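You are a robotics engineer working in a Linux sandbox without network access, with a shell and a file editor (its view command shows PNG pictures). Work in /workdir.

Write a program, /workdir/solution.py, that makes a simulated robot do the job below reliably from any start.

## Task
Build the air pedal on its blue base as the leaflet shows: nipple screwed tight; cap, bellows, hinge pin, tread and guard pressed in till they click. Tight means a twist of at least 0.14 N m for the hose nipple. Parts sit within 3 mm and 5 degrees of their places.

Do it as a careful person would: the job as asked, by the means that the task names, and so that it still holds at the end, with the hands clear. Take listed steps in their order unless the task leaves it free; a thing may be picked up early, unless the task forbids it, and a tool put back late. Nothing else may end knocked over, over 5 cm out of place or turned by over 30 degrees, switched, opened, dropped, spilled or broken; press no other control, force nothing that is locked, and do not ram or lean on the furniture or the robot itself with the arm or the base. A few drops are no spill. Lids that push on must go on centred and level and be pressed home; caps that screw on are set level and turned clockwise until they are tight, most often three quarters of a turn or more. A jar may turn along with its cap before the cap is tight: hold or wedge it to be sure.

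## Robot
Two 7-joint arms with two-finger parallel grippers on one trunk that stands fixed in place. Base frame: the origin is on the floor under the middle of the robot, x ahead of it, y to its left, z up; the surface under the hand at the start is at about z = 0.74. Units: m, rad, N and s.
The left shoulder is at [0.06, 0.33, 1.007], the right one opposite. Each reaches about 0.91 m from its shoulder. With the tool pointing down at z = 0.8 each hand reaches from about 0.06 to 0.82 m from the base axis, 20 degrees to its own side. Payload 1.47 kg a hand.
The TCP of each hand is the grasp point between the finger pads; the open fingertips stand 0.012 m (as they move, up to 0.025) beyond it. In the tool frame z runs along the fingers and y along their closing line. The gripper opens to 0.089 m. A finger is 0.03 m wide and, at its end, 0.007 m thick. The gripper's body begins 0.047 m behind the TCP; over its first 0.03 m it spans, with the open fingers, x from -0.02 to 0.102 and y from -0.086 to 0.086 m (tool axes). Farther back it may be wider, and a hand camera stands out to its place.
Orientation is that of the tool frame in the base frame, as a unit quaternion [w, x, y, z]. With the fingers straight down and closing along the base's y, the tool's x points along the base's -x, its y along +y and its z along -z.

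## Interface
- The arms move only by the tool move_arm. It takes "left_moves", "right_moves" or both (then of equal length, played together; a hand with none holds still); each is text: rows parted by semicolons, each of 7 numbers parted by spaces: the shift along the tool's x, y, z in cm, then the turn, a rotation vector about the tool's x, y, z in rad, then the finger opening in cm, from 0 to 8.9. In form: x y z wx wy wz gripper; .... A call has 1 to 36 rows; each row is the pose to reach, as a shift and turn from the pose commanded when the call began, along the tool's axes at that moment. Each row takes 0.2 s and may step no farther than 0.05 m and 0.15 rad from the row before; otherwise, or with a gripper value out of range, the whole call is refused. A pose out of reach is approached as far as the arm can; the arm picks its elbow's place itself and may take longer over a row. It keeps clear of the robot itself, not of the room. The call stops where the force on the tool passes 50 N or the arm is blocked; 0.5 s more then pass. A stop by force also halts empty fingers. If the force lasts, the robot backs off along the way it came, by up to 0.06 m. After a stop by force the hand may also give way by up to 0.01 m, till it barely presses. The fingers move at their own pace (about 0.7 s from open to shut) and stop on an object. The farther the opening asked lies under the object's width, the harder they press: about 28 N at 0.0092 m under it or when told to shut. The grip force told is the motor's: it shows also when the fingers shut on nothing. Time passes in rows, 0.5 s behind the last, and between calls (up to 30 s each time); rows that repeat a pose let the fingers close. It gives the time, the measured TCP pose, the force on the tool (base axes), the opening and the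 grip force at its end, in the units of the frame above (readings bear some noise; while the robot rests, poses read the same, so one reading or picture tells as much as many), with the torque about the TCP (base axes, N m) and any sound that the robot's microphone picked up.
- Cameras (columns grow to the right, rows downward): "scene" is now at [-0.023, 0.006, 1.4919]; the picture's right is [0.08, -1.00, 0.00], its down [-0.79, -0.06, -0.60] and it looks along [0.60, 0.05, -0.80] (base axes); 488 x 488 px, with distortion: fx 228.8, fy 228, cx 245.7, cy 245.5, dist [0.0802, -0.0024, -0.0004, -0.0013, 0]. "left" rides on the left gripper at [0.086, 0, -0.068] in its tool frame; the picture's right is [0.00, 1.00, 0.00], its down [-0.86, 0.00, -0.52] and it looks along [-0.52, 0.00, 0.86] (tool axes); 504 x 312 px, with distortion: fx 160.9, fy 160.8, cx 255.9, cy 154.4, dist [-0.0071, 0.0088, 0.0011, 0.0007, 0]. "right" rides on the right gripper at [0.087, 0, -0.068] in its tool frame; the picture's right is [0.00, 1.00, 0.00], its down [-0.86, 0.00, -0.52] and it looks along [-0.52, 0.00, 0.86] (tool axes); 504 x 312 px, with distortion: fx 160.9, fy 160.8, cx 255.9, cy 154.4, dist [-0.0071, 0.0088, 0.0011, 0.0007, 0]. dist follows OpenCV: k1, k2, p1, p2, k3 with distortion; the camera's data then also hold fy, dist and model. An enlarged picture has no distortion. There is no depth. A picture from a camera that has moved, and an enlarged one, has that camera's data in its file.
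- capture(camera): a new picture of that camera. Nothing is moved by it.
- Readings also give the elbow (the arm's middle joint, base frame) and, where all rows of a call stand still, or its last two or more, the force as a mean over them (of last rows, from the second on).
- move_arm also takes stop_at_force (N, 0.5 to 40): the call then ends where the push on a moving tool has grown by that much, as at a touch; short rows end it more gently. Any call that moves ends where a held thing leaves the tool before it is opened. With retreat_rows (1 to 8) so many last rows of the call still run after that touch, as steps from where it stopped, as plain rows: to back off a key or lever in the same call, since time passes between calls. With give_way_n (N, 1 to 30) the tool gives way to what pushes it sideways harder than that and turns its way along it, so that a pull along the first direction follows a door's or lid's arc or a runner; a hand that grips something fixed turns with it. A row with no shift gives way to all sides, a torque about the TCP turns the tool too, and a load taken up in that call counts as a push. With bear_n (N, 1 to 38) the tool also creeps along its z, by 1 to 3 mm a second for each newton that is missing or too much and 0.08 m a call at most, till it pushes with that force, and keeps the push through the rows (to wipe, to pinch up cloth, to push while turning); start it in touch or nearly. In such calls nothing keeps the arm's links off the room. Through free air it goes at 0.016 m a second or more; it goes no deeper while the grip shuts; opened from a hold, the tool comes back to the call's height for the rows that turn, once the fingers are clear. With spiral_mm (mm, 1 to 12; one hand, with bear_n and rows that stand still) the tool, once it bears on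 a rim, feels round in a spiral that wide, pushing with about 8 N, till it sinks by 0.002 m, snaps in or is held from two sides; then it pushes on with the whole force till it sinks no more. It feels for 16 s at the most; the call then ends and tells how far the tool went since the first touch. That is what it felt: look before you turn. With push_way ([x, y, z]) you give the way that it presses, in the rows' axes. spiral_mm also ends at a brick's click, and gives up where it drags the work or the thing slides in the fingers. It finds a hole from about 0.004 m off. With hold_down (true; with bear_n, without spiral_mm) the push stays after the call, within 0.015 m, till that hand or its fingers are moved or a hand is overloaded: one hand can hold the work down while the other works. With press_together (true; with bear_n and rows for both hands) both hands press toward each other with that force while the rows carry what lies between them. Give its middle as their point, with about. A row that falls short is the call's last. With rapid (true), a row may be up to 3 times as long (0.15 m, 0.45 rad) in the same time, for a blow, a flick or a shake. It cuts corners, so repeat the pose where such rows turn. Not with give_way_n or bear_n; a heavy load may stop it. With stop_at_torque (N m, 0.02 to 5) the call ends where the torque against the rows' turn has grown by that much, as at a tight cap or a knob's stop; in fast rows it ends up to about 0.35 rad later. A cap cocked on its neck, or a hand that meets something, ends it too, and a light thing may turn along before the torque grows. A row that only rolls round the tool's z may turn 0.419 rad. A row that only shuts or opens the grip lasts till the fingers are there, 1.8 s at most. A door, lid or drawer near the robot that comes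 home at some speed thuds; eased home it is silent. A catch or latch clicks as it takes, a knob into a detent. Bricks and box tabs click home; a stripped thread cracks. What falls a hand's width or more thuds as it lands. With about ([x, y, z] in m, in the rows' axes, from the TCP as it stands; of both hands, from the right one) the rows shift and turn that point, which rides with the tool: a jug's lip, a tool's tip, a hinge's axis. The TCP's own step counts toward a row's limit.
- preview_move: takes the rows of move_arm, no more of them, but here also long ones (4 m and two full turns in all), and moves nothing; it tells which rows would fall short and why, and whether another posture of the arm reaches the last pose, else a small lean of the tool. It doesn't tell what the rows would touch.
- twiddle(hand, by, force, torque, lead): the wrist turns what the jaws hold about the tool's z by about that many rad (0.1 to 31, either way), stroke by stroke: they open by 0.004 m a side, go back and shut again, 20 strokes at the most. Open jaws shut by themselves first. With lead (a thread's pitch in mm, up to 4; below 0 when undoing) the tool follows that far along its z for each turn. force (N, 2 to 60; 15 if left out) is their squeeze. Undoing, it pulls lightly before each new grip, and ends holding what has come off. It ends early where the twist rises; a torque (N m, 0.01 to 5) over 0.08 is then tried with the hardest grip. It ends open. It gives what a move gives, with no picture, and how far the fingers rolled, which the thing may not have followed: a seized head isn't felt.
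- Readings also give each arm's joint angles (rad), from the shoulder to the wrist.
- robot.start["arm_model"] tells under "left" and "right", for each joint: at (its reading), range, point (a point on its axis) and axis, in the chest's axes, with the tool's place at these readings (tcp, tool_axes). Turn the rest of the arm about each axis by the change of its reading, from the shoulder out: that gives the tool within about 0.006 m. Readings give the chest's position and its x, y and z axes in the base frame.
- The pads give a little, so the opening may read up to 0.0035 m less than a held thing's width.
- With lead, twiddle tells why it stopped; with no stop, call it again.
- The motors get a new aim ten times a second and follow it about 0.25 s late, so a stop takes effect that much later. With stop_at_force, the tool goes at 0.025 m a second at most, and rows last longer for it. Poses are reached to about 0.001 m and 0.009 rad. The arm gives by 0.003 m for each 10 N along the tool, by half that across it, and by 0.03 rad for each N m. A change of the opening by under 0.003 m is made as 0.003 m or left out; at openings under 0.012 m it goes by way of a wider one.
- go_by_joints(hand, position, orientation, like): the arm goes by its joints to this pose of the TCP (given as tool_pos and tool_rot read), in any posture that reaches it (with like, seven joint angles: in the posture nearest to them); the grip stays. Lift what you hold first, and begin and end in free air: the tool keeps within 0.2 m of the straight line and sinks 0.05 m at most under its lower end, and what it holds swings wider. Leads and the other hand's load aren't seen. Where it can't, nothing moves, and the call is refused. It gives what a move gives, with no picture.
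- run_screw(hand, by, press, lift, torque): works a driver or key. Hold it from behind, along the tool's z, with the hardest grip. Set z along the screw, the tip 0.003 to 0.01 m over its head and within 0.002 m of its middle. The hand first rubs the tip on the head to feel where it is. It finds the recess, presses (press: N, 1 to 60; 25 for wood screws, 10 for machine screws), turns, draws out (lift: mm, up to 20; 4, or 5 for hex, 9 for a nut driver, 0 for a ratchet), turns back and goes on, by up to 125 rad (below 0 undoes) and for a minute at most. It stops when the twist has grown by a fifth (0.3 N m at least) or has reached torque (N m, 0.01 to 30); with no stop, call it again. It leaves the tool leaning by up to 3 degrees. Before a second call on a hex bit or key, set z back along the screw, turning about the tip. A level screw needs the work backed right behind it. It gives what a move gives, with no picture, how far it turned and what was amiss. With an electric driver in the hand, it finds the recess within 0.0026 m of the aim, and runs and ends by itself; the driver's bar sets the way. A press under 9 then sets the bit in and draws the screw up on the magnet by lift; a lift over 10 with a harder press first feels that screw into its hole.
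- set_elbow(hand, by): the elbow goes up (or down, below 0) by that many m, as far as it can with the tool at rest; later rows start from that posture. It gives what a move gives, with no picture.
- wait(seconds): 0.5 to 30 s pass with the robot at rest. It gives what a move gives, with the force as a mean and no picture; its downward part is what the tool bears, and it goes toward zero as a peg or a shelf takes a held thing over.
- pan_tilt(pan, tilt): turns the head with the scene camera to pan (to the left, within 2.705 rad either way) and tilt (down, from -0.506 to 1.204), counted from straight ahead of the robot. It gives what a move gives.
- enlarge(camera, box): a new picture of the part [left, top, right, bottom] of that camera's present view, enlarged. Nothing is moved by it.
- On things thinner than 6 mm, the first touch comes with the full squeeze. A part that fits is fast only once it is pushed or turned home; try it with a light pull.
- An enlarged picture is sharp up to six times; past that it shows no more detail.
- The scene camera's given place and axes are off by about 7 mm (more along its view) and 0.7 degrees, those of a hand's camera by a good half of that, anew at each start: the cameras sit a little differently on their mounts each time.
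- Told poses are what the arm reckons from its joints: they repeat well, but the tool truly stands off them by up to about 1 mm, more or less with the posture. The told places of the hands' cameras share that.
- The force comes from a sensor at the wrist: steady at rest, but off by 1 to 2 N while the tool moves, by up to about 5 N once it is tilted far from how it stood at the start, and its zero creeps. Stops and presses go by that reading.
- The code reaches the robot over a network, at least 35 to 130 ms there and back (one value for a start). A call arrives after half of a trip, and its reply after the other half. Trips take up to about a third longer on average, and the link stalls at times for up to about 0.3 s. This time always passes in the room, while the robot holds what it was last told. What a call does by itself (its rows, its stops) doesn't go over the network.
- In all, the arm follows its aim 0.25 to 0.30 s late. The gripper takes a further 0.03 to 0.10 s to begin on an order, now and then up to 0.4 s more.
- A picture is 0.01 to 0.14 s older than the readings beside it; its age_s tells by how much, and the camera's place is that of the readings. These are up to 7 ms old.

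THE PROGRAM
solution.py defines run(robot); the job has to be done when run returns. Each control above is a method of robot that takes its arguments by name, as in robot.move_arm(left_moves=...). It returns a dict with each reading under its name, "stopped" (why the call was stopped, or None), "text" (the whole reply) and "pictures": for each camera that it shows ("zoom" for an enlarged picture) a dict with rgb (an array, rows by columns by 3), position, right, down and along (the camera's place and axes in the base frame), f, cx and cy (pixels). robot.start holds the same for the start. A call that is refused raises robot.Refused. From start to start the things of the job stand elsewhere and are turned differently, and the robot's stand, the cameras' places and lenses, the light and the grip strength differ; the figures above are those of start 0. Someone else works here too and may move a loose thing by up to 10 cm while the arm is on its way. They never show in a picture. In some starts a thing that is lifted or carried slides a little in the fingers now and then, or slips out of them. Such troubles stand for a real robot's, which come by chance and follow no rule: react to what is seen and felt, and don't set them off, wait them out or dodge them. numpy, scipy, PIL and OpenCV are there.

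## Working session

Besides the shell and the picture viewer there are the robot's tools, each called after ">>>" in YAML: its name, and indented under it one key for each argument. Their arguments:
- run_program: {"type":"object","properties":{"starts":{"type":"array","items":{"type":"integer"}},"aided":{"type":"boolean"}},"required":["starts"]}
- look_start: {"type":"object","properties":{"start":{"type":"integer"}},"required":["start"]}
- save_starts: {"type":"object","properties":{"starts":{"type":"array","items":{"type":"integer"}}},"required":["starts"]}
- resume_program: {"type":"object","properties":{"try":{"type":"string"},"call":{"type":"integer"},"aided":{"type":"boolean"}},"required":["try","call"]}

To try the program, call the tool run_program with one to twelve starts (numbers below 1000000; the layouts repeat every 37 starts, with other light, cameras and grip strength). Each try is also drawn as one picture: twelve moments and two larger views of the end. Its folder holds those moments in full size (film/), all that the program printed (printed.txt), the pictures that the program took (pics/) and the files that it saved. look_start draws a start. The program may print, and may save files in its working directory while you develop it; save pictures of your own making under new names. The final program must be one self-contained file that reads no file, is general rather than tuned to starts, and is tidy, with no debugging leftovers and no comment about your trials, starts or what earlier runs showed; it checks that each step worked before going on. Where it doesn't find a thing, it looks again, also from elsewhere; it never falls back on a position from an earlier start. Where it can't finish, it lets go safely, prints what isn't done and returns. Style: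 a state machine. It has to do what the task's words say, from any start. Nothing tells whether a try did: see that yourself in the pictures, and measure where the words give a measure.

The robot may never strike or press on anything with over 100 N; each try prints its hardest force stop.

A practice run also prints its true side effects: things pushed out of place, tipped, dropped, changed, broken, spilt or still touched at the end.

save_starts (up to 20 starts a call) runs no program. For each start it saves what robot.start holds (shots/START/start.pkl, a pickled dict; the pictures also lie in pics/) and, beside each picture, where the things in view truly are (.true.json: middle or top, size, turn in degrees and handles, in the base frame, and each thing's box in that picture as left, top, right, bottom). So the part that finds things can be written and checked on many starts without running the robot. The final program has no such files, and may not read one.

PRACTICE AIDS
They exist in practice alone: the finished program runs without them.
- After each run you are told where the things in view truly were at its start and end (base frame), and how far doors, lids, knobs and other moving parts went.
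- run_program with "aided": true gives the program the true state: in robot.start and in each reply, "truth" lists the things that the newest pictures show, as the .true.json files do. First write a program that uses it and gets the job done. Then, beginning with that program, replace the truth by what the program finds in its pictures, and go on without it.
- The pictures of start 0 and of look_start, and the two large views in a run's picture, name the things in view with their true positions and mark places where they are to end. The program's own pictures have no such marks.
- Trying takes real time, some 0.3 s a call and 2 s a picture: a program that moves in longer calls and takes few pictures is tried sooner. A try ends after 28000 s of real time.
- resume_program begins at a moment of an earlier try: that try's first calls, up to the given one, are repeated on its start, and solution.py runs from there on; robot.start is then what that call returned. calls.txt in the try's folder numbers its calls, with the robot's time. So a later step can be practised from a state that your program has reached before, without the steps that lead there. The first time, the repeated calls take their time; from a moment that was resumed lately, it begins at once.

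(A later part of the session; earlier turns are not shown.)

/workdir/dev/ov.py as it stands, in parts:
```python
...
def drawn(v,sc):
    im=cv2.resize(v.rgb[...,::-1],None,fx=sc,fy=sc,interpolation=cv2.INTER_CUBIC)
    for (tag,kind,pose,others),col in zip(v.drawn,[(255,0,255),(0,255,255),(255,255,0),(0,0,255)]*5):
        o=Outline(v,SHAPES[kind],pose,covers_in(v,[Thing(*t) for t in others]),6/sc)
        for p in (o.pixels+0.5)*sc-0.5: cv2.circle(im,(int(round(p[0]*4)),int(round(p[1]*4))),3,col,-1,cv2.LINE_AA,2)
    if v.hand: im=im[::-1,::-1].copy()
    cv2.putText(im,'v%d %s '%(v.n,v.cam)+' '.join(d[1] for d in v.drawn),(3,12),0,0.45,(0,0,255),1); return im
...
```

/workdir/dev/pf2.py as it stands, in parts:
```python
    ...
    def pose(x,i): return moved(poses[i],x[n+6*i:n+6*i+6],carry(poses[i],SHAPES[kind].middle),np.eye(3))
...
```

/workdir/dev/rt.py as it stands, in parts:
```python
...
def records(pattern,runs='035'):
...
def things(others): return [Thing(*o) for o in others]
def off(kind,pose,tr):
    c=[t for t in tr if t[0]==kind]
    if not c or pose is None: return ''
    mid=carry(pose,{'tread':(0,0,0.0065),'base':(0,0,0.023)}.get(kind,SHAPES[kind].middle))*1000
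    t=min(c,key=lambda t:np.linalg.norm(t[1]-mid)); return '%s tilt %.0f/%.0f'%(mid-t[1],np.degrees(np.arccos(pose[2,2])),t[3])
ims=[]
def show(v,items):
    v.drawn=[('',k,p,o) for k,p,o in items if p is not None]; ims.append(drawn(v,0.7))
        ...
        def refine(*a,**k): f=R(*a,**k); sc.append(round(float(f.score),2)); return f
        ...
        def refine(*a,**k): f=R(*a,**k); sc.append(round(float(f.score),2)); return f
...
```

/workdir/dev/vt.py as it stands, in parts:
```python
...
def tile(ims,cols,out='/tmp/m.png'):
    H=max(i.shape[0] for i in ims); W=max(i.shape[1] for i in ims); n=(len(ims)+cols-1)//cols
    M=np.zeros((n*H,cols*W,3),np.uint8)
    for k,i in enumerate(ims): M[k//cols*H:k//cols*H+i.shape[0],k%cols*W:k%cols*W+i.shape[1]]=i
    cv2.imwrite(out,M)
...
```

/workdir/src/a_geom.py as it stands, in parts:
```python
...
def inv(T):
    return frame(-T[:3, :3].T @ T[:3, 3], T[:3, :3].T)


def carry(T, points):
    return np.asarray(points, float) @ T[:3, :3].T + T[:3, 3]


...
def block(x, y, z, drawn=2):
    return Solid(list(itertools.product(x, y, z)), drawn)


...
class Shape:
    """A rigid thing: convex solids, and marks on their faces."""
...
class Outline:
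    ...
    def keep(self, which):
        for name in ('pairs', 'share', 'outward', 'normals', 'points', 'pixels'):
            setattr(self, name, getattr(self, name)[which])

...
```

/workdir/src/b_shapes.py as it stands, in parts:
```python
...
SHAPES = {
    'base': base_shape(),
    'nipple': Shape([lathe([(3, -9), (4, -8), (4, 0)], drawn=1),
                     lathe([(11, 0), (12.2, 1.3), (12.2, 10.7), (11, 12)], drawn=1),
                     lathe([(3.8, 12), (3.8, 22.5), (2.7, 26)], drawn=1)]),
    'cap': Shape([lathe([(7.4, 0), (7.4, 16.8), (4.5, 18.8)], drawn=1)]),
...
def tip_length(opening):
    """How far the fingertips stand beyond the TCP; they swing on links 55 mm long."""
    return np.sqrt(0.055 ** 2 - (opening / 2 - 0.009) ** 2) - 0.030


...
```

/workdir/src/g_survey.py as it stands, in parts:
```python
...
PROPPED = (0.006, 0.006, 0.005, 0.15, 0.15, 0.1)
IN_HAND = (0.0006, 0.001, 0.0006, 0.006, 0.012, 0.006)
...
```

View /tmp/m.png

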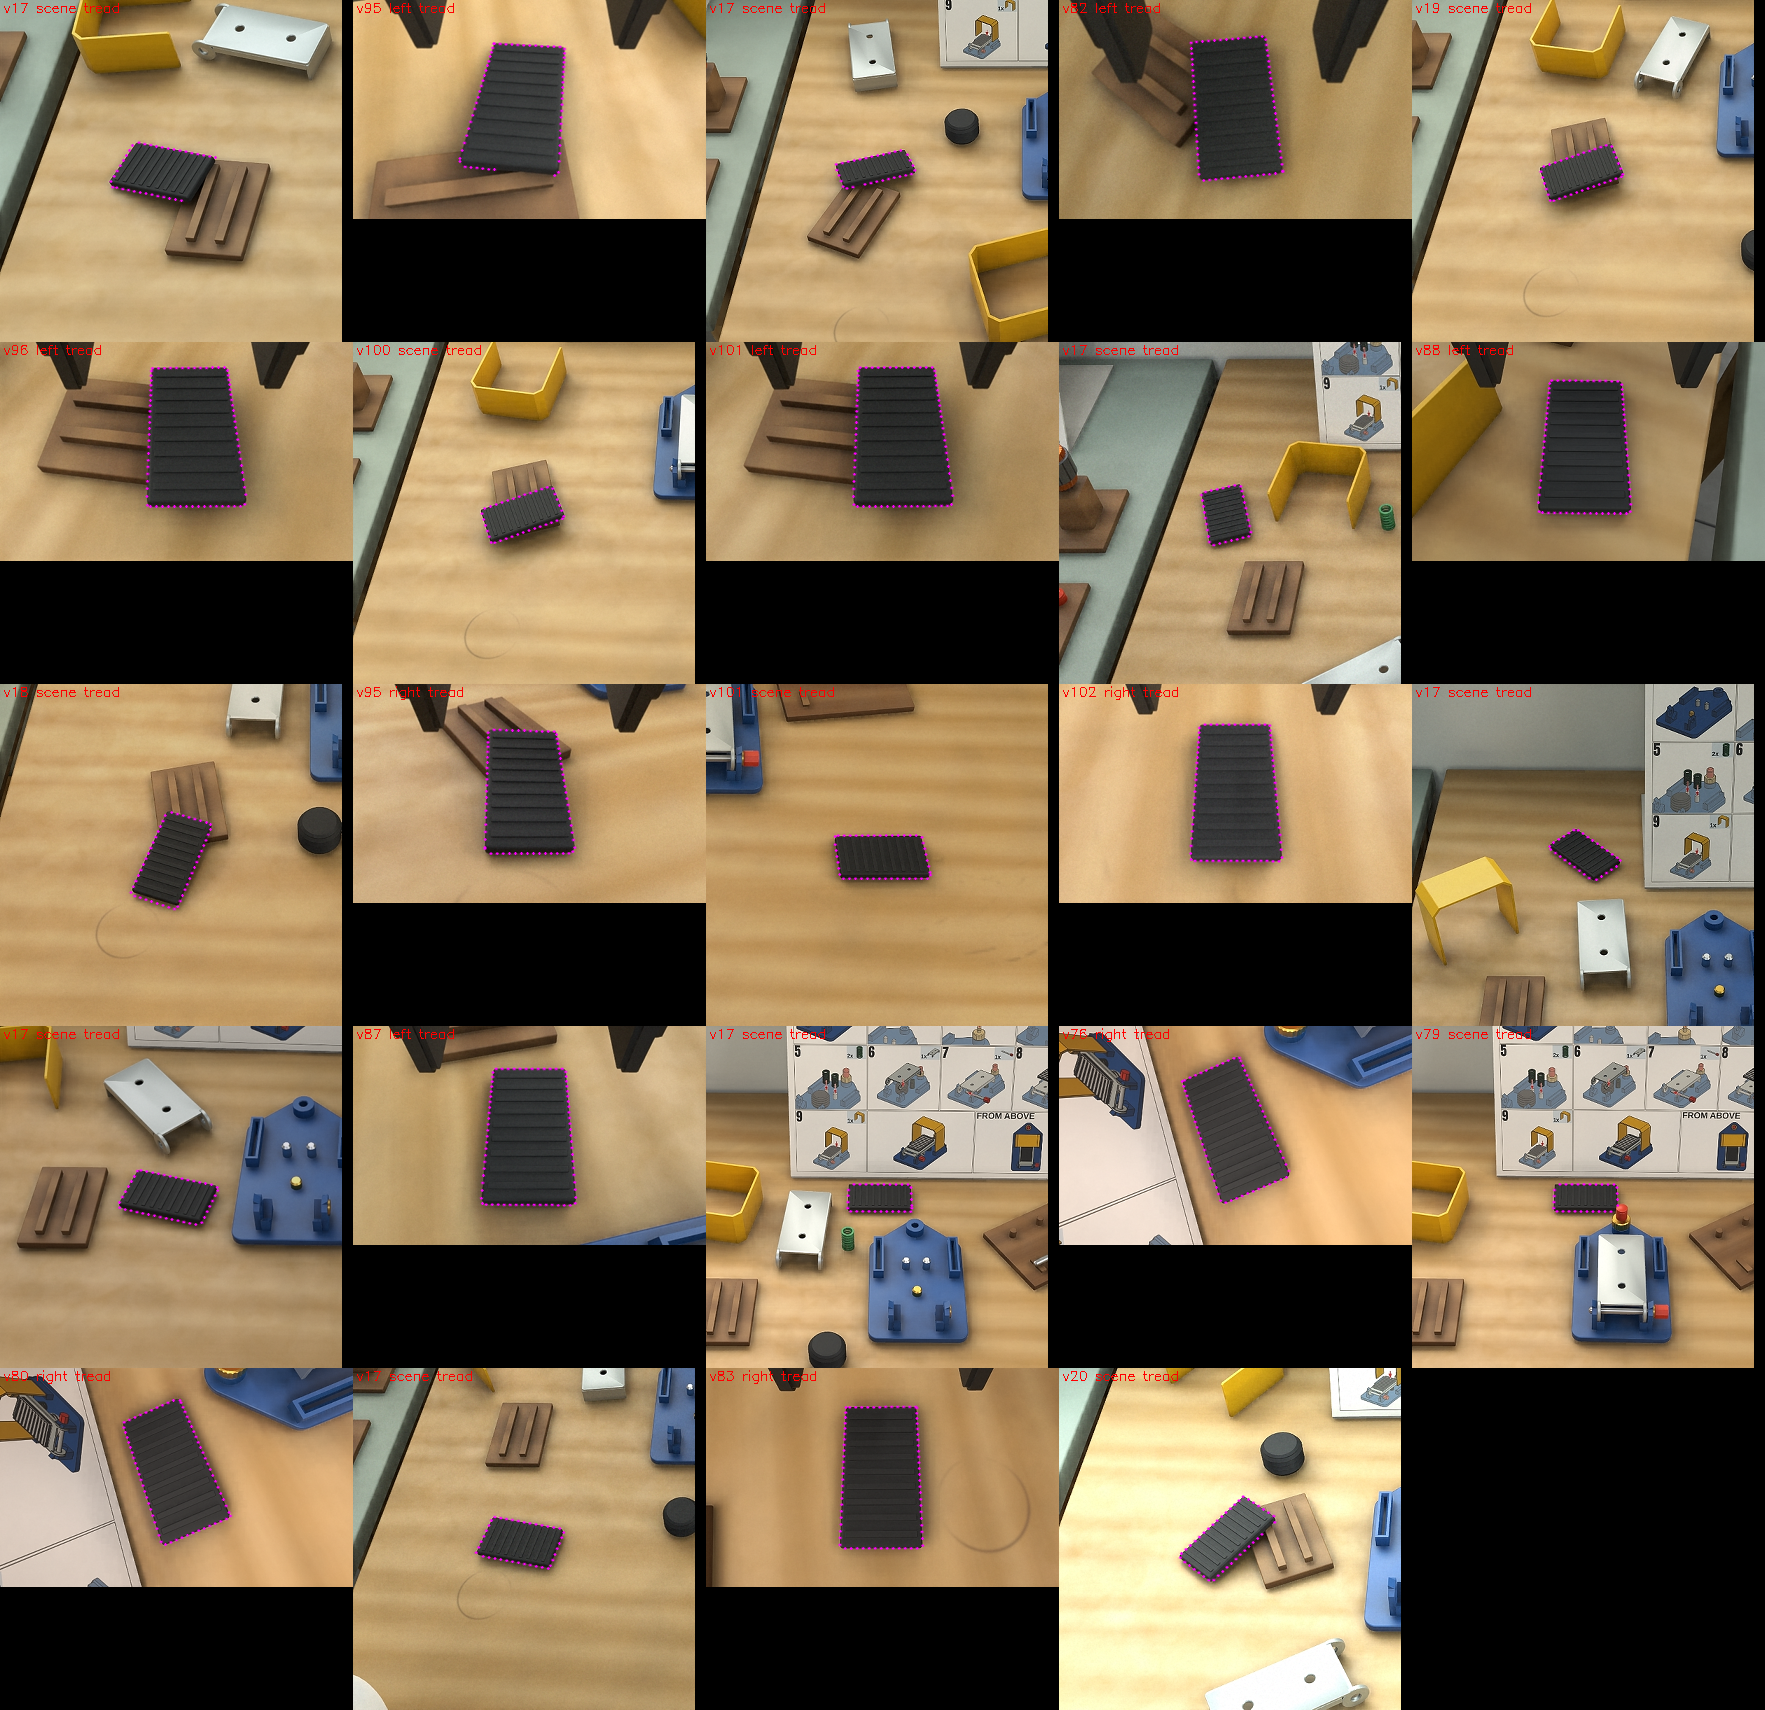

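```bash
cd /workdir; sleep 30; cat /tmp/base.txt
```

```text
10 30 [0.8] [-1.  -0.5] [-1.8 -1.3] [-1.8 -1.3]
10 92 [] [-1.1 -0.2] [-18.5   1.7] [-1.1 -0.2]
10 93 [] [-1.1 -0.2] [1.2 1.1] [-1.1 -0.2]
10 94 [] [-1.1 -0.2] [5.2 0.7] [-1.1 -0.2]
10 95 [] [-1.1 -0.2] [5.2 0.7] [-1.1 -0.2]
12 34 [0.65] [0.8 1.4] [0.3 2.3] [0.3 2.2]
16 30 [] [1.3 0.4] [ 1.6 -0.6] [1.3 0.4]
16 100 [] [1.6 0. ] [-9.4  0.8] [1.6 0. ]
16 101 [] [1.6 0. ] [-9.4  0.8] [1.6 0. ]
2 27 [0.8] [0.7 1.5] [1.4 1.9] [1.4 1.9]
2 28 [0.77] [0.7 1.5] [1.7 1.7] [1.6 1.7]
2 29 [0.83] [0.7 1.5] [1.7 1.8] [1.7 1.8]
2 30 [0.73] [0.7 1.5] [0.7 2.2] [0.7 2.2]
2 42 [0.81] [0.3 1.1] [1.2 1.7] [1.2 1.6]
2 97 [0.82] [0.5 1.9] [0.4 2.1] [0.4 2.1]
2 106 [0.75] [0.5 1.7] [0.6 1.9] [0.6 1.9]
2 114 [] [0.5 1.8] [-0.8  0.2] [0.5 1.8]
2 115 [] [0.5 1.8] [-0.4  0.2] [0.5 1.8]
3 30 [] [0.5 1.5] [ 1.6 10.4] [0.5 1.5]
3 31 [] [0.5 1.5] [ 1.6 10.4] [0.5 1.5]
3 99 [] [0.6 1. ] [0.4 0. ] [0.6 1. ]
3 100 [] [0.6 1. ] [-10.5   0.4] [0.6 1. ]
3 101 [] [0.6 1. ] [-21.7   0.5] [0.6 1. ]
3 102 [] [0.6 1. ] [-33.9   2. ] [0.6 1. ]
30 26 [] [0.7 0.1] [ 1.7 -2.8] [0.7 0.1]
30 101 [] [ 1.1 -0.5] [ 2.8 -0.1] [ 1.1 -0.5]
30 102 [] [ 1.1 -0.5] [ 2.8 -0.1] [ 1.1 -0.5]
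33 100 [] [-0.4 -1. ] [ 1.1 -0.6] [-0.4 -1. ]
33 101 [] [-0.4 -1. ] [8.3 1.8] [-0.4 -1. ]
33 102 [] [-0.4 -1. ] [8.3 1.8] [-0.4 -1. ]
33 110 [0.37] [ 5.1 -1. ] [ 0.2 -1.1] [ 5.8 -1.3]
36 41 [0.78] [-0.4  2.7] [-0.9  3.4] [-0.8  3.3]
36 42 [0.72] [-0.4  2.7] [-0.5  3.4] [-0.4  3.3]
36 62 [0.78] [-0.4  2.8] [-0.4  3.3] [-0.4  3.2]
36 63 [0.84] [-0.4  2.8] [-0.3  3. ] [-0.3  3. ]
36 64 [0.83] [-0.4  2.8] [-0.1  2.9] [-0.1  2.9]
36 76 [0.75] [-0.5  2.8] [0.6 2.3] [0.6 2.4]
36 77 [0.76] [-0.5  2.8] [0.6 2.6] [0.6 2.6]
36 93 [] [-0.6  2.2] [-0.4  0.5] [-0.6  2.2]
36 94 [] [-0.6  2.2] [-0.4  0.5] [-0.6  2.2]
36 100 [0.71] [-0.6  2.2] [-0.9  1.8] [-0.9  1.8]
36 101 [0.75] [-0.6  2.2] [-1.1  1.9] [-1.   1.9]
36 102 [0.7] [-0.6  2.2] [-1.   1.7] [-1.   1.8]
36 103 [0.68] [-0.6  2.2] [-1.2  1.7] [-1.1  1.7]
5 29 [0.84] [-0.8  0.3] [-1.4 -1.5] [-1.4 -1.5]
[[1.24, 1.16, 1.17], [2.04, 2.04, 1.85], [3.5, 10.52, 3.05]]
```

```bash
cd /workdir; cat > /tmp/t.py <<'E'
import sys; sys.argv=sys.argv[:1]
exec(open('/workdir/dev/rt.py').read())
V=[]
for s,v,m,tr in records(r'\s+(?:seek|refine) v(\d+) (left|right|take_state) tread ([\d.]+)'):
    t=[t for t in tr if t[0]=='tread']
    if t and t[0][1][2]==746 and (s,v.n) not in [x[:2] for x in V]: V.append((s,v.n,v,v.drawn[0][2]))
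print(len(V))
for dx,dy,top,bot in ((0,0,9.8,2.8),(0.2,0.2,9.8,2.8),(0.4,0.2,9.8,2.8),(0.4,0.3,9.8,2.8),(0.4,0.2,9.8,3.5),(0.2,0.2,9.4,3.2),(0.6,0.2,9.8,2.8)):
    SHAPES['tread']=Shape([block((-44+dx,44-dx),(-24+dy,24-dy),(bot,top),drawn=1)]+SHAPES['tread'].solids[1:])
    Z=[]
    for s,n,v,p in V:
        f=refine([v],'tread',p,PROPPED,(),0.003); Z.append((f.pose[2,3]*1000-740,f.score,np.degrees(np.arccos(f.pose[2,2]))))
    print(dx,dy,top,bot,np.mean(Z,0).round(2).tolist(),np.std(Z,0).round(2).tolist())
E
python3 /tmp/t.py; grep -h -A1 "push depth 16.0" runs/035_*/log.txt | grep -v "^--" | paste - - | cut -c1-140 | head -40
```

```text
22
0 0 9.8 2.8 [-1.02, 0.96, 0.26] [0.37, 0.01, 0.2]
0.2 0.2 9.8 2.8 [0.04, 0.96, 0.43] [0.38, 0.01, 0.18]
0.4 0.2 9.8 2.8 [0.2, 0.96, 0.27] [0.47, 0.01, 0.24]
0.4 0.3 9.8 2.8 [0.64, 0.96, 0.4] [0.45, 0.01, 0.16]
0.4 0.2 9.8 3.5 [0.23, 0.95, 0.31] [0.46, 0.01, 0.24]
0.2 0.2 9.4 3.2 [0.47, 0.96, 0.33] [0.37, 0.01, 0.19]
0.6 0.2 9.8 2.8 [0.36, 0.94, 0.76] [0.57, 0.03, 0.81]
   push depth 16.0 limit 4 -> went 7.6 side [-1.2 -0.9 0.0] force 4.3 clicks 2	   short 0.8 off [-0.3 -0.5 0.0][0.1 0.0 0.0]
   push depth 16.0 limit 4 -> went 7.8 side [-0.3 0.2 0.0] force 4.8 clicks 3	   short 0.2 off [-0.7 0.1 -0.0][0.1 -0.1 -0.2]
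   push depth 16.0 limit 4 -> went 7.1 side [0.1 -0.4 0.0] force 5.5 clicks 2	   short 0.4 off [-0.0 -0.4 -0.0][0.3 0.0 -0.5]
   push depth 16.0 limit 4 -> went 2.3 side [-0.1 0.1 0.0] force 5.3 clicks 3	   short 4.9 off [0.1 0.3 0.0][0.1 0.3 0.2]
   push depth 16.0 limit 4 -> went 2.9 side [-0.3 0.0 0.0] force 4.7 clicks 3	   short 4.9 off [1.6 0.6 0.0][0.1 0.2 0.2]
   push depth 16.0 limit 4 -> went 2.7 side [0.3 0.4 0.0] force 5.0 clicks 3	   short 4.9 off [-1.3 0.5 0.0][-0.4 0.3 -0.2]
   push depth 16.0 limit 4 -> went 2.8 side [0.0 0.0 0.0] force 4.3 clicks 3	   short 5.0 off [0.3 -1.5 0.0][0.1 0.2 0.2]
   push depth 16.0 limit 4 -> went 2.8 side [0.2 -0.2 0.0] force 4.9 clicks 3	   short 5.0 off [0.7 1.7 0.0][0.1 0.3 0.2]
   push depth 16.0 limit 4 -> went 2.7 side [0.4 0.2 0.0] force 5.2 clicks 3	   short 5.0 off [0.7 -0.3 0.0][0.1 0.3 -0.3]
   push depth 16.0 limit 4 -> went 5.9 side [-1.2 0.5 0.0] force 4.7 clicks 3	   short 1.8 off [-0.7 0.1 0.0][0.1 0.3 0.1]
   push depth 16.0 limit 4 -> went 7.5 side [-1.1 -0.1 0.0] force 5.5 clicks 3	   short 0.6 off [-0.6 0.0 0.0][0.1 0.5 0.1]
   push depth 16.0 limit 4 -> went 6.7 side [-0.7 -0.8 0.0] force 4.0 clicks 2	   short 1.4 off [-0.0 -0.4 0.0][-0.1 0.2 0.2]
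   push depth 16.0 limit 4 -> went 6.2 side [0.1 0.5 0.0] force 5.1 clicks 1	   short 2.1 off [0.8 0.1 -0.0][-0.0 -0.2 -0.6]
   push depth 16.0 limit 4 -> went 7.0 side [-1.5 -0.7 0.0] force 5.5 clicks 2	   short 0.8 off [-1.3 -0.5 -0.0][0.3 -0.1 0.1]
   push depth 16.0 limit 4 -> went 3.7 side [1.5 -0.3 0.0] force 5.2 clicks 2	   short 4.8 off [0.5 0.0 0.0][-0.2 0.2 -0.1]
   push depth 16.0 limit 4 -> went 3.0 side [-0.9 0.8 0.0] force 5.3 clicks 2	   short 4.7 off [1.1 0.4 -0.0][0.2 -0.0 -0.1]
   push depth 16.0 limit 4 -> went 1.7 side [-0.1 0.0 0.0] force 4.5 clicks 2	   short 6.6 off [-1.5 -0.6 -0.0][-0.3 -0.0 0.5]
   push depth 16.0 limit 4 -> went 2.5 side [0.1 -0.4 0.0] force 4.9 clicks 2	   short 6.7 off [0.2 -2.5 0.0][-0.3 0.1 0.0]
   push depth 16.0 limit 4 -> went 4.2 side [0.5 -0.6 0.0] force 4.9 clicks 2	   short 4.8 off [0.7 0.5 -0.0][0.2 -0.3 0.0]
   push depth 16.0 limit 4 -> went 3.6 side [-0.1 0.9 0.0] force 4.7 clicks 2	   short 5.0 off [0.6 0.2 -0.0][-0.2 -0.1 -0.1]
   push depth 16.0 limit 4 -> went 7.7 side [-0.4 0.2 0.0] force 4.1 clicks 2	   short 0.6 off [-0.9 0.3 -0.0][0.4 0.2 0.1]
   push depth 16.0 limit 4 -> went 6.8 side [-0.7 -0.1 0.0] force 4.3 clicks 1	   short 1.2 off [-0.0 0.0 -0.0][0.1 -0.2 0.3]
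```

```bash
cd /workdir; python3 dev/rt.py load
```

```text
1 92 pin 0.68 [0.7, 0.74] moved 2.1 [-0.4  1.9  2.2] tilt 90/87 -> [-0.4  2.   1.1] tilt 89/87
1 97 tread 0.63 [0.69, 0.64] moved 1.9 [-1.1 -0.5  0.3] tilt 0/0 -> [-1.4 -2.3  0.3] tilt 0/0
10 84 tread 0.64 [0.63, 0.67] moved 1.6 [-1.5  0.4 -0.2] tilt 0/1 -> [-1.5  1.8 -0.1] tilt 0/1
12 71 spring 0.31 [0.31, 0.69] moved 5.0 [0.5 0.2 5.6] tilt 0/1 -> [0.5 0.8 0.8] tilt 1/1
12 72 spring 0.38 [0.38, 0.71] moved 4.5 [-0.   0.2  5.4] tilt 0/1 -> [0.  0.6 1.1] tilt 1/1
12 92 pin 0.73 [0.76] moved 1.8 [-0.3  2.2  0.4] tilt 90/90 -> [-0.3  2.3  1.4] tilt 91/90
16 31 nipple 0.48 [0.48] moved 0.0 [ 0.1 -0.7  0.6] tilt 0/0 -> [ 0.1 -0.7  0.6] tilt 0/0
16 90 tread 0.64 [0.6, 0.76] moved 2.2 [-0.7  0.1 -0.5] tilt 0/1 -> [-1.2 -1.3 -0.9] tilt 2/1
2 91 pin 0.63 [0.69, 0.72] moved 1.7 [ 1.5  1.2 -0.1] tilt 90/90 -> [1.5 1.3 0.8] tilt 91/90
2 97 tread 0.43 [0.29, 0.43] moved 0.0 [7.5 0.4 1.2] tilt 0/2 -> [7.5 0.4 1.2] tilt 0/2
2 104 tread 0.75 [0.75] moved 1.6 [-1.4  1.1  0. ] tilt 0/0 -> [-0.7 -0.1 -0.4] tilt 0/0
3 31 nipple 0.49 [0.49] moved 0.0 [-0.3 -1.5 -0. ] tilt 0/1 -> [-0.3 -1.5 -0. ] tilt 0/1
3 70 spring 0.45 [0.45] moved 0.0 [ 0.8 -0.4  0.3] tilt 0/0 -> [ 0.8 -0.4  0.3] tilt 0/0
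30 93 tread 0.63 [0.6, 0.73] moved 2.0 [-0.2  0.8 -0.6] tilt 0/1 -> [-0.9  1.7 -1.2] tilt 1/1
33 72 treadle 0.23 [0.26, 0.75] moved 11.6 [ 0.1 -0.3  5. ] tilt 0/6 -> [ 1.4 -0.8  0.2] tilt 6/6
33 73 treadle 0.24 [0.24, 0.64] moved 11.2 [ 0.5 -0.2  4.6] tilt 0/6 -> [ 2.2 -0.6 -0.1] tilt 6/6
36 63 spring 0.54 [0.55, 0.71] moved 2.5 [-0.3 -0.8  0.8] tilt 0/0 -> [-0.2  1.   1.2] tilt 3/0
5 78 tread 0.36 [0.29, 0.67] moved 4.8 [-1.   0.6  4.8] tilt 0/1 -> [-0.7  1.4  1. ] tilt 1/1
5 79 tread 0.59 [0.63, 0.78] moved 2.7 [-0.4  0.4  4.3] tilt 0/1 -> [-0.   0.4  3.1] tilt 2/1
5 80 tread 0.66 [0.65, 0.76] moved 2.8 [0.2 0.7 4.4] tilt 1/1 -> [0.6 0.3 3.2] tilt 3/1
5 94 guard 0.33 [0.35, 0.7] moved 6.8 [1.  0.8 4.9] tilt 0/3 -> [ 0.7  0.1 -0. ] tilt 3/3
5 95 guard 0.31 [0.33, 0.63] moved 6.6 [0.6 0.  5.3] tilt 0/3 -> [ 0.4 -0.4  0.5] tilt 3/3
8 79 tread 0.71 [0.69, 0.76] moved 1.6 [-1.1 -0.8  0.1] tilt 0/2 -> [-1.6 -2.2  0.2] tilt 0/2
8 87 guard 0.47 [0.48, 0.72] moved 6.0 [-0.1  0.1  3.3] tilt 0/3 -> [ 0.3 -0.3 -0.1] tilt 3/3
8 88 guard 0.49 [0.51, 0.76] moved 6.3 [ 0.4 -0.4  4. ] tilt 0/4 -> [ 0.7 -0.6  0.2] tilt 4/4
```

View /tmp/m.png

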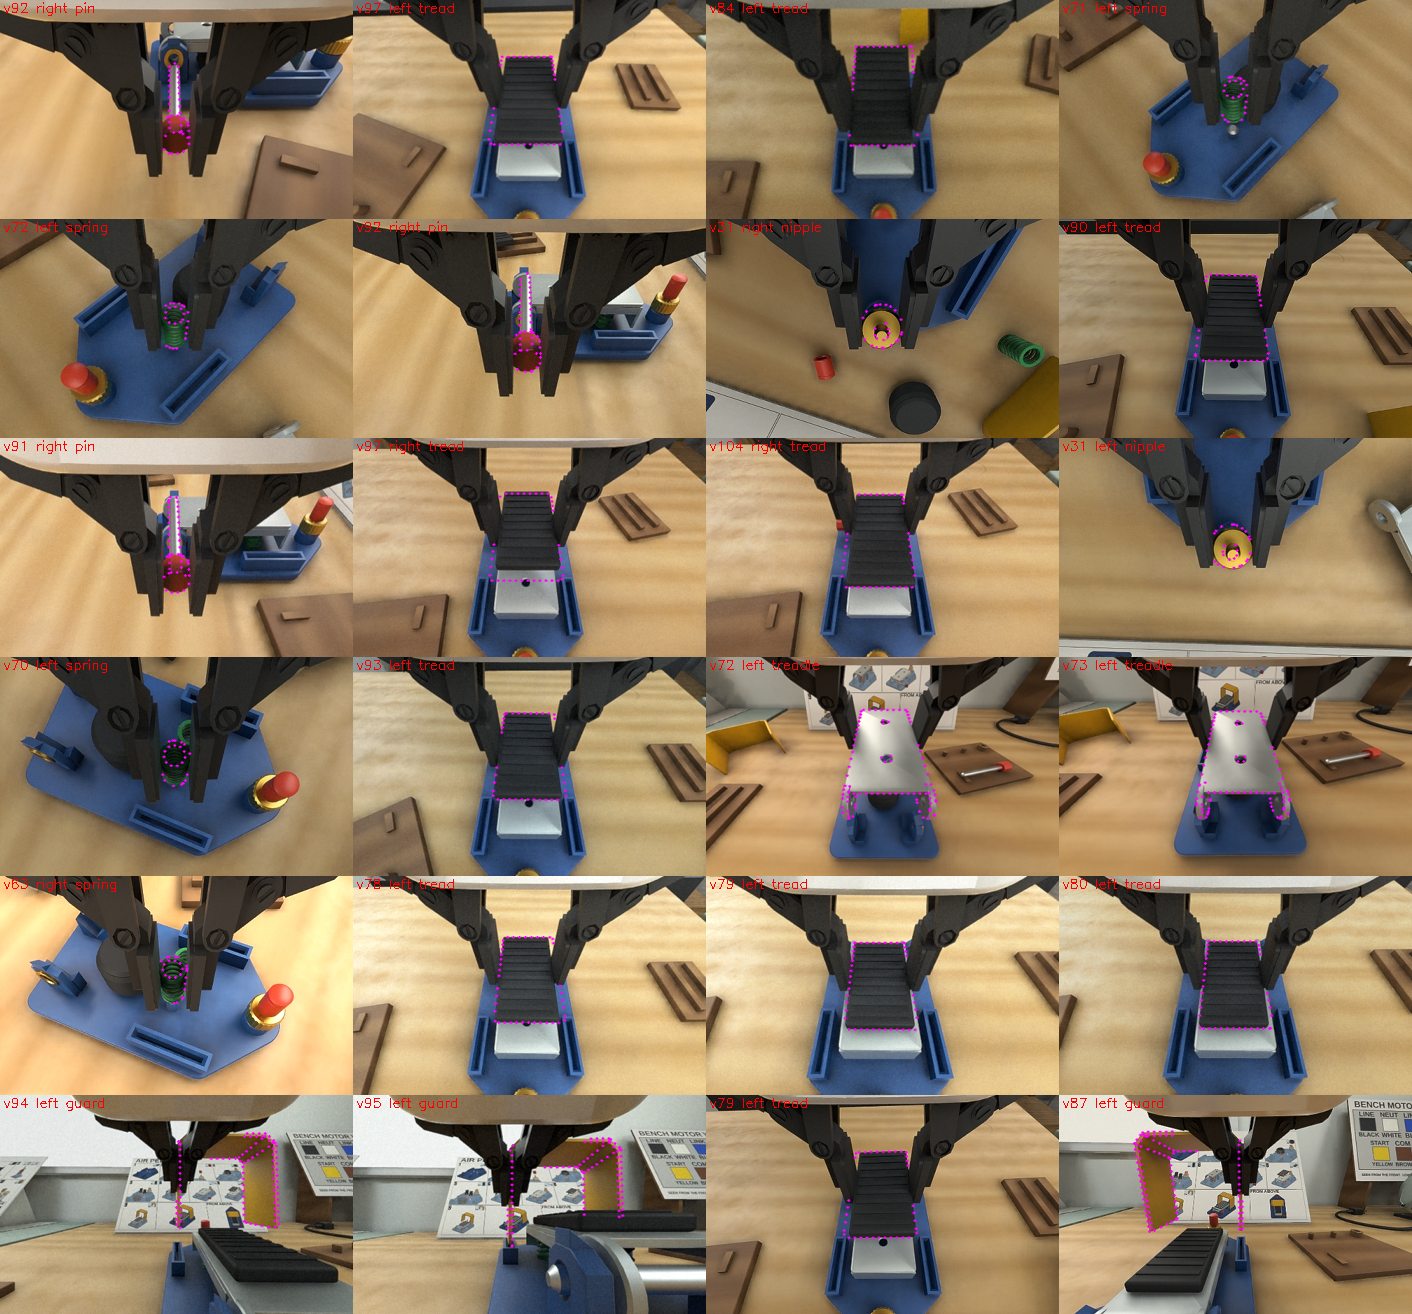

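```bash
cd /workdir; for s in 1 10 16 30 8 5 3 33 36; do grep -B1 -m1 "load v[0-9]* tread" <(grep -v "~ true" runs/035_start$s/log.txt) | head -1 | cut -c1-130; done; python3 dev/ov.py 35_1 2 1.4 97 98 35_30:93 94
```

```text
      t: 616.1 l r2 p[574.7 51.3 854.1] F[0.3 0.0 -0.4] M[0.00 0.06 0.00] o58.0/28  
      t: 566.3 r r2 p[672.9 -51.4 853.5] F[-0.4 -0.4 -0.7] M[0.06 -0.06 0.00] o58.0/28  
      t: 607.1 r r2 p[625.6 50.5 854.1] F[0.7 0.3 -0.4] M[-0.02 0.09 0.00] o58.0/27  
      t: 460.5 l r2 p[612.6 -50.3 854.6] F[0.2 0.7 -1.3] M[-0.11 0.04 0.01] o58.0/27  
      t: 469.6 l r2 p[671.5 50.4 853.7] F[0.2 -1.0 -0.3] M[0.14 0.01 0.01] o58.0/28  
      t: 492.3 l r2 p[573.3 -50.1 854.0] F[-0.3 -0.4 -1.0] M[0.04 -0.06 0.00] o58.1/28  
      t: 549.4 l r2 p[624.9 102.4 853.7] F[-0.3 0.1 -1.1] M[0.00 -0.05 0.00] o58.1/28  
      t: 536.1 l r2 p[578.0 49.9 856.8] F[0.6 0.2 -1.2] M[0.00 0.04 -0.01] o58.0/28  
      t: 467.0 l r2 p[574.3 54.0 854.9] F[-0.4 -0.2 -0.6] M[0.03 -0.04 0.01] o58.1/28  
```

View /tmp/m.png

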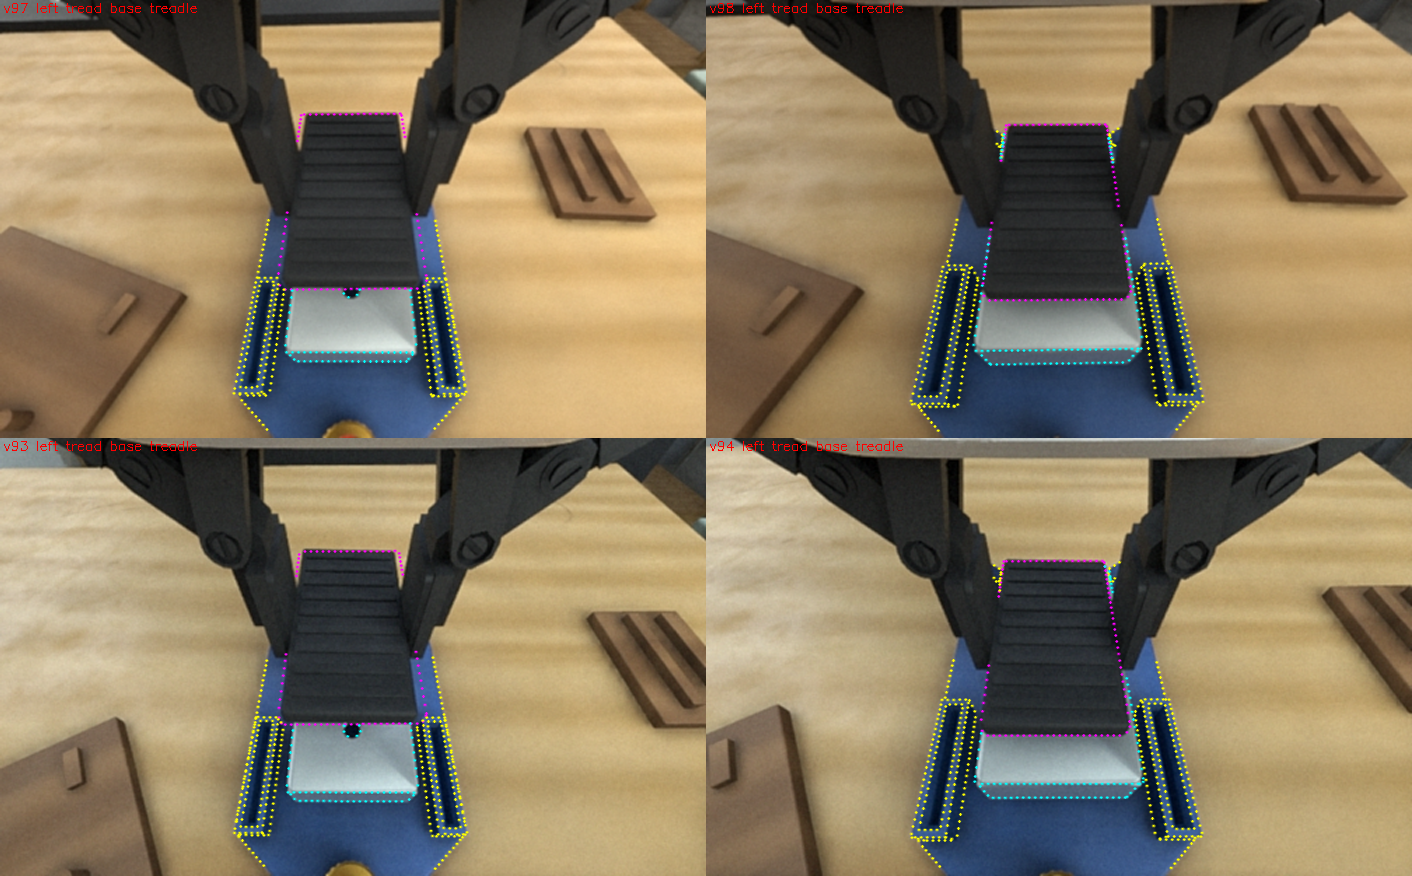

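```bash
cd /workdir; cat > /tmp/t.py <<'E'
import sys; sys.argv=sys.argv[:1]
exec(open('/workdir/dev/rt.py').read())
SHAPES['tread']=Shape([block((-43.7,43.7),(-23.8,23.8),(2.8,9.8),drawn=1)]+SHAPES['tread'].solids[1:])
for s,v,m,tr in records(r'\s+load v(\d+) (tread|bellows) ([\d.]+)'):
    _,kind,pose,others=[x for x in v.drawn if x[0]=='load'][0]
    span={'tread':0.048,'bellows':0.044}[kind]; hold=inv(pose)@v.hand[0]; hold[:3,3]-=hold[:3,1]*((hold[:3,3]-SHAPES[kind].middle)@hold[:3,1]); pose=v.hand[0]@inv(hold)
    pads=carry(v.hand[0],(0,0,tip_length(v.hand[1])-0.008)); o=''
    for w in (span,v.hand[1]+0.002,v.hand[1],v.hand[1]-0.002):
        sq=hold@np.diag([1,w/span,1,1])@inv(hold)
        f=refine([v],kind,pose@sq,IN_HAND,things(others),0.003,v.hand[0][:3,:3],pads); o+=' %.2f'%f.score
        if w==v.hand[1]: keep=f.pose
    p=keep@np.linalg.inv(hold@np.diag([1,v.hand[1]/span,1,1])@inv(hold))
    print(s,v.n,kind,'%.1f'%(v.hand[1]*1000),o,(carry(inv(v.hand[0])@p,SHAPES[kind].middle)-carry(inv(hold),SHAPES[kind].middle))*1000,off(kind,p,tr))
    if kind=='bellows': show(v,[(kind,keep,others)])
tile(ims[:12],4)
E
python3 /tmp/t.py | sort -k3,3 -s
```

```text
1 49 bellows 35.2  0.43 0.68 0.67 0.52 [-0.1 -0.1 -0.1] [-0.8  0.1 -0.4] tilt 0/0
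1 50 bellows 43.5  0.58 0.56 0.58 0.45 [ 0.1 -0.1 -0.1] [-1.6 -0.6 -0.4] tilt 0/0
10 47 bellows 35.6  0.34 0.59 0.67 0.47 [-0.1  0.1  0.1] [-0.4  0.5  0.4] tilt 0/0
10 48 bellows 44.0  0.53 0.51 0.53 0.42 [-0.5  0.1 -0.4] [-0.5  0.2  0.1] tilt 0/0
12 63 bellows 35.1  0.43 0.62 0.65 0.51 [0.3 0.7 0.7] [-0.7  0.2 -0.1] tilt 1/1
12 64 bellows 43.5  0.55 0.48 0.55 0.45 [-0.3  0.7  0.2] [-1.5  0.1  0.3] tilt 0/1
16 55 bellows 35.6  0.33 0.51 0.60 0.39 [0.3 0.4 0.1] [0.7 1.  1.5] tilt 0/1
16 56 bellows 43.2  0.54 0.45 0.52 0.36 [ 0.5  0.4 -0.3] [-0.1  0.   0.6] tilt 0/1
2 61 bellows 34.8  0.43 0.65 0.64 0.53 [-0.3  0.4 -0.2] [0.4 1.7 0.1] tilt 0/0
2 62 bellows 42.8  0.61 0.57 0.56 0.42 [ 0.   0.4 -0.1] [0.2 1.4 0. ] tilt 0/1
3 54 bellows 35.5  0.43 0.63 0.66 0.51 [-0.2  0.1  0.1] [0.5 0.1 0.4] tilt 0/0
3 55 bellows 43.7  0.53 0.48 0.53 0.48 [-0.7  0.1 -0.3] [0.6 0.9 0.7] tilt 0/0
30 43 bellows 35.6  0.44 0.68 0.64 0.50 [0.1 0.1 0.2] [ 1.3 -0.1  0.5] tilt 0/0
30 44 bellows 42.8  0.61 0.61 0.58 0.46 [ 0.2 -0.1 -0.2] [0.9 0.1 0.5] tilt 0/0
33 50 bellows 35.7  0.44 0.57 0.68 0.53 [-0.1 -0.5  0.5] [-0.1  0.2  0.5] tilt 1/0
33 51 bellows 43.7  0.54 0.48 0.55 0.45 [-0.8 -0.4 -0.2] [-0.8 -0.7  0.5] tilt 0/0
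36 47 bellows 35.7  0.44 0.61 0.75 0.56 [-0.1  1.   0.2] [0.3 0.3 0.5] tilt 0/0
36 48 bellows 43.7  0.66 0.57 0.67 0.52 [-0.1  1.   0.1] [-0.6  1.1 -0.4] tilt 0/0
5 43 bellows 34.8  0.40 0.57 0.55 0.44 [0.6 0.3 0.5] [ 0.2 -1.4  1.5] tilt 0/1
5 44 bellows 42.5  0.54 0.53 0.54 0.47 [0.4 0.4 0.8] [-0.1 -1.   1.3] tilt 1/0
8 41 bellows 35.5  0.42 0.60 0.72 0.56 [-0.7 -0.4 -0.3] [-0.9 -0.2  1.1] tilt 0/1
8 42 bellows 43.5  0.55 0.49 0.54 0.45 [-0.9 -0.3 -0.8] [-0.5 -0.5  0.2] tilt 0/1
1 97 tread 45.2  0.67 0.66 0.75 0.59 [ 0.   0.2 -0.1] [-1.1 -0.9  0.4] tilt 0/0
1 98 tread 48.0  0.71 0.79 0.71 0.54 [ 0.3 -0.1  0.1] [-1.6  0.3 -0.3] tilt 0/0
10 84 tread 44.8  0.57 0.62 0.62 0.50 [ 0.1  0.1 -0.2] [-1.4  0.2  0. ] tilt 0/1
10 85 tread 48.0  0.79 0.78 0.79 0.53 [ 0.4 -0.1  0. ] [-1.7  0.   0.1] tilt 1/1
16 90 tread 44.8  0.68 0.65 0.72 0.50 [ 0.2  0.3 -0.3] [-0.5  0.1 -0.2] tilt 0/1
16 91 tread 48.0  0.69 0.72 0.69 0.49 [ 0.4  0.2 -0.1] [-0.5  0.6 -0.3] tilt 1/1
2 97 tread 44.8  0.26 0.27 0.29 0.32 [-0.4  0.5 -0.4] [7.2 1.4 1.6] tilt 0/2
2 98 tread 48.0  0.34 0.43 0.34 0.35 [-0.5  0.5 -0.4] [6.5 1.5 1.5] tilt 0/2
2 104 tread 44.4  0.66 0.77 0.66 0.50 [1.  0.2 0.2] [-0.4  1.7 -0.1] tilt 0/0
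2 105 tread 48.0  0.72 0.75 0.72 0.50 [ 0.6  0.3 -0.3] [ 0.2  1.2 -0.5] tilt 1/1
3 89 tread 44.9  0.63 0.63 0.71 0.55 [ 0.5  0.2 -0.1] [-0.4  0.4 -0.1] tilt 0/1
3 90 tread 48.0  0.75 0.82 0.75 0.59 [ 0.5  0.1 -0.2] [-0.8  0.5 -0.3] tilt 0/1
30 93 tread 44.4  0.66 0.65 0.79 0.50 [ 0.1  0.1 -0.2] [-0.2  0.1 -0.4] tilt 0/1
30 94 tread 48.0  0.59 0.71 0.59 0.50 [ 0.3  0.1 -0.1] [-0.3 -0.  -0.2] tilt 0/1
33 85 tread 45.0  0.70 0.69 0.70 0.53 [ 0.6 -0.9  0.1] [-1.5 -0.9  1.9] tilt 0/2
33 86 tread 48.0  0.77 0.77 0.77 0.61 [ 0.3 -0.3 -0.5] [-0.9 -1.6  1.8] tilt 0/2
36 83 tread 44.8  0.68 0.67 0.75 0.59 [0.1 1.2 0.1] [-2.   0.5  0.1] tilt 0/1
36 84 tread 47.9  0.67 0.76 0.66 0.58 [0.3 0.8 0.2] [-1.3  0.4 -0.8] tilt 0/1
5 78 tread 44.8  0.21 0.23 0.22 0.35 [ 0.2 -0.1  0.2] [-0.9 -0.3  4.7] tilt 0/1
5 79 tread 48.1  0.61 0.62 0.61 0.58 [ 0.6 -0.4  0.1] [0.2 0.3 4.2] tilt 0/1
5 80 tread 48.1  0.65 0.68 0.65 0.62 [0.4 1.2 0.3] [ 0.5 -1.4  4.1] tilt 1/1
5 86 tread 44.8  0.72 0.80 0.60 0.52 [ 0.2  0.  -0.1] [-1.7 -0.5  0.2] tilt 0/1
5 87 tread 48.1  0.75 0.86 0.75 0.61 [ 0.4  0.3 -0.3] [-1.1 -0.9 -0.1] tilt 0/1
8 79 tread 44.8  0.72 0.71 0.75 0.61 [-0.2 -0.4 -0.3] [-1.3 -0.6  0.4] tilt 0/2
8 80 tread 48.1  0.78 0.78 0.77 0.60 [ 0.2 -0.4 -0. ] [-2.  -0.5 -0.8] tilt 0/1
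```

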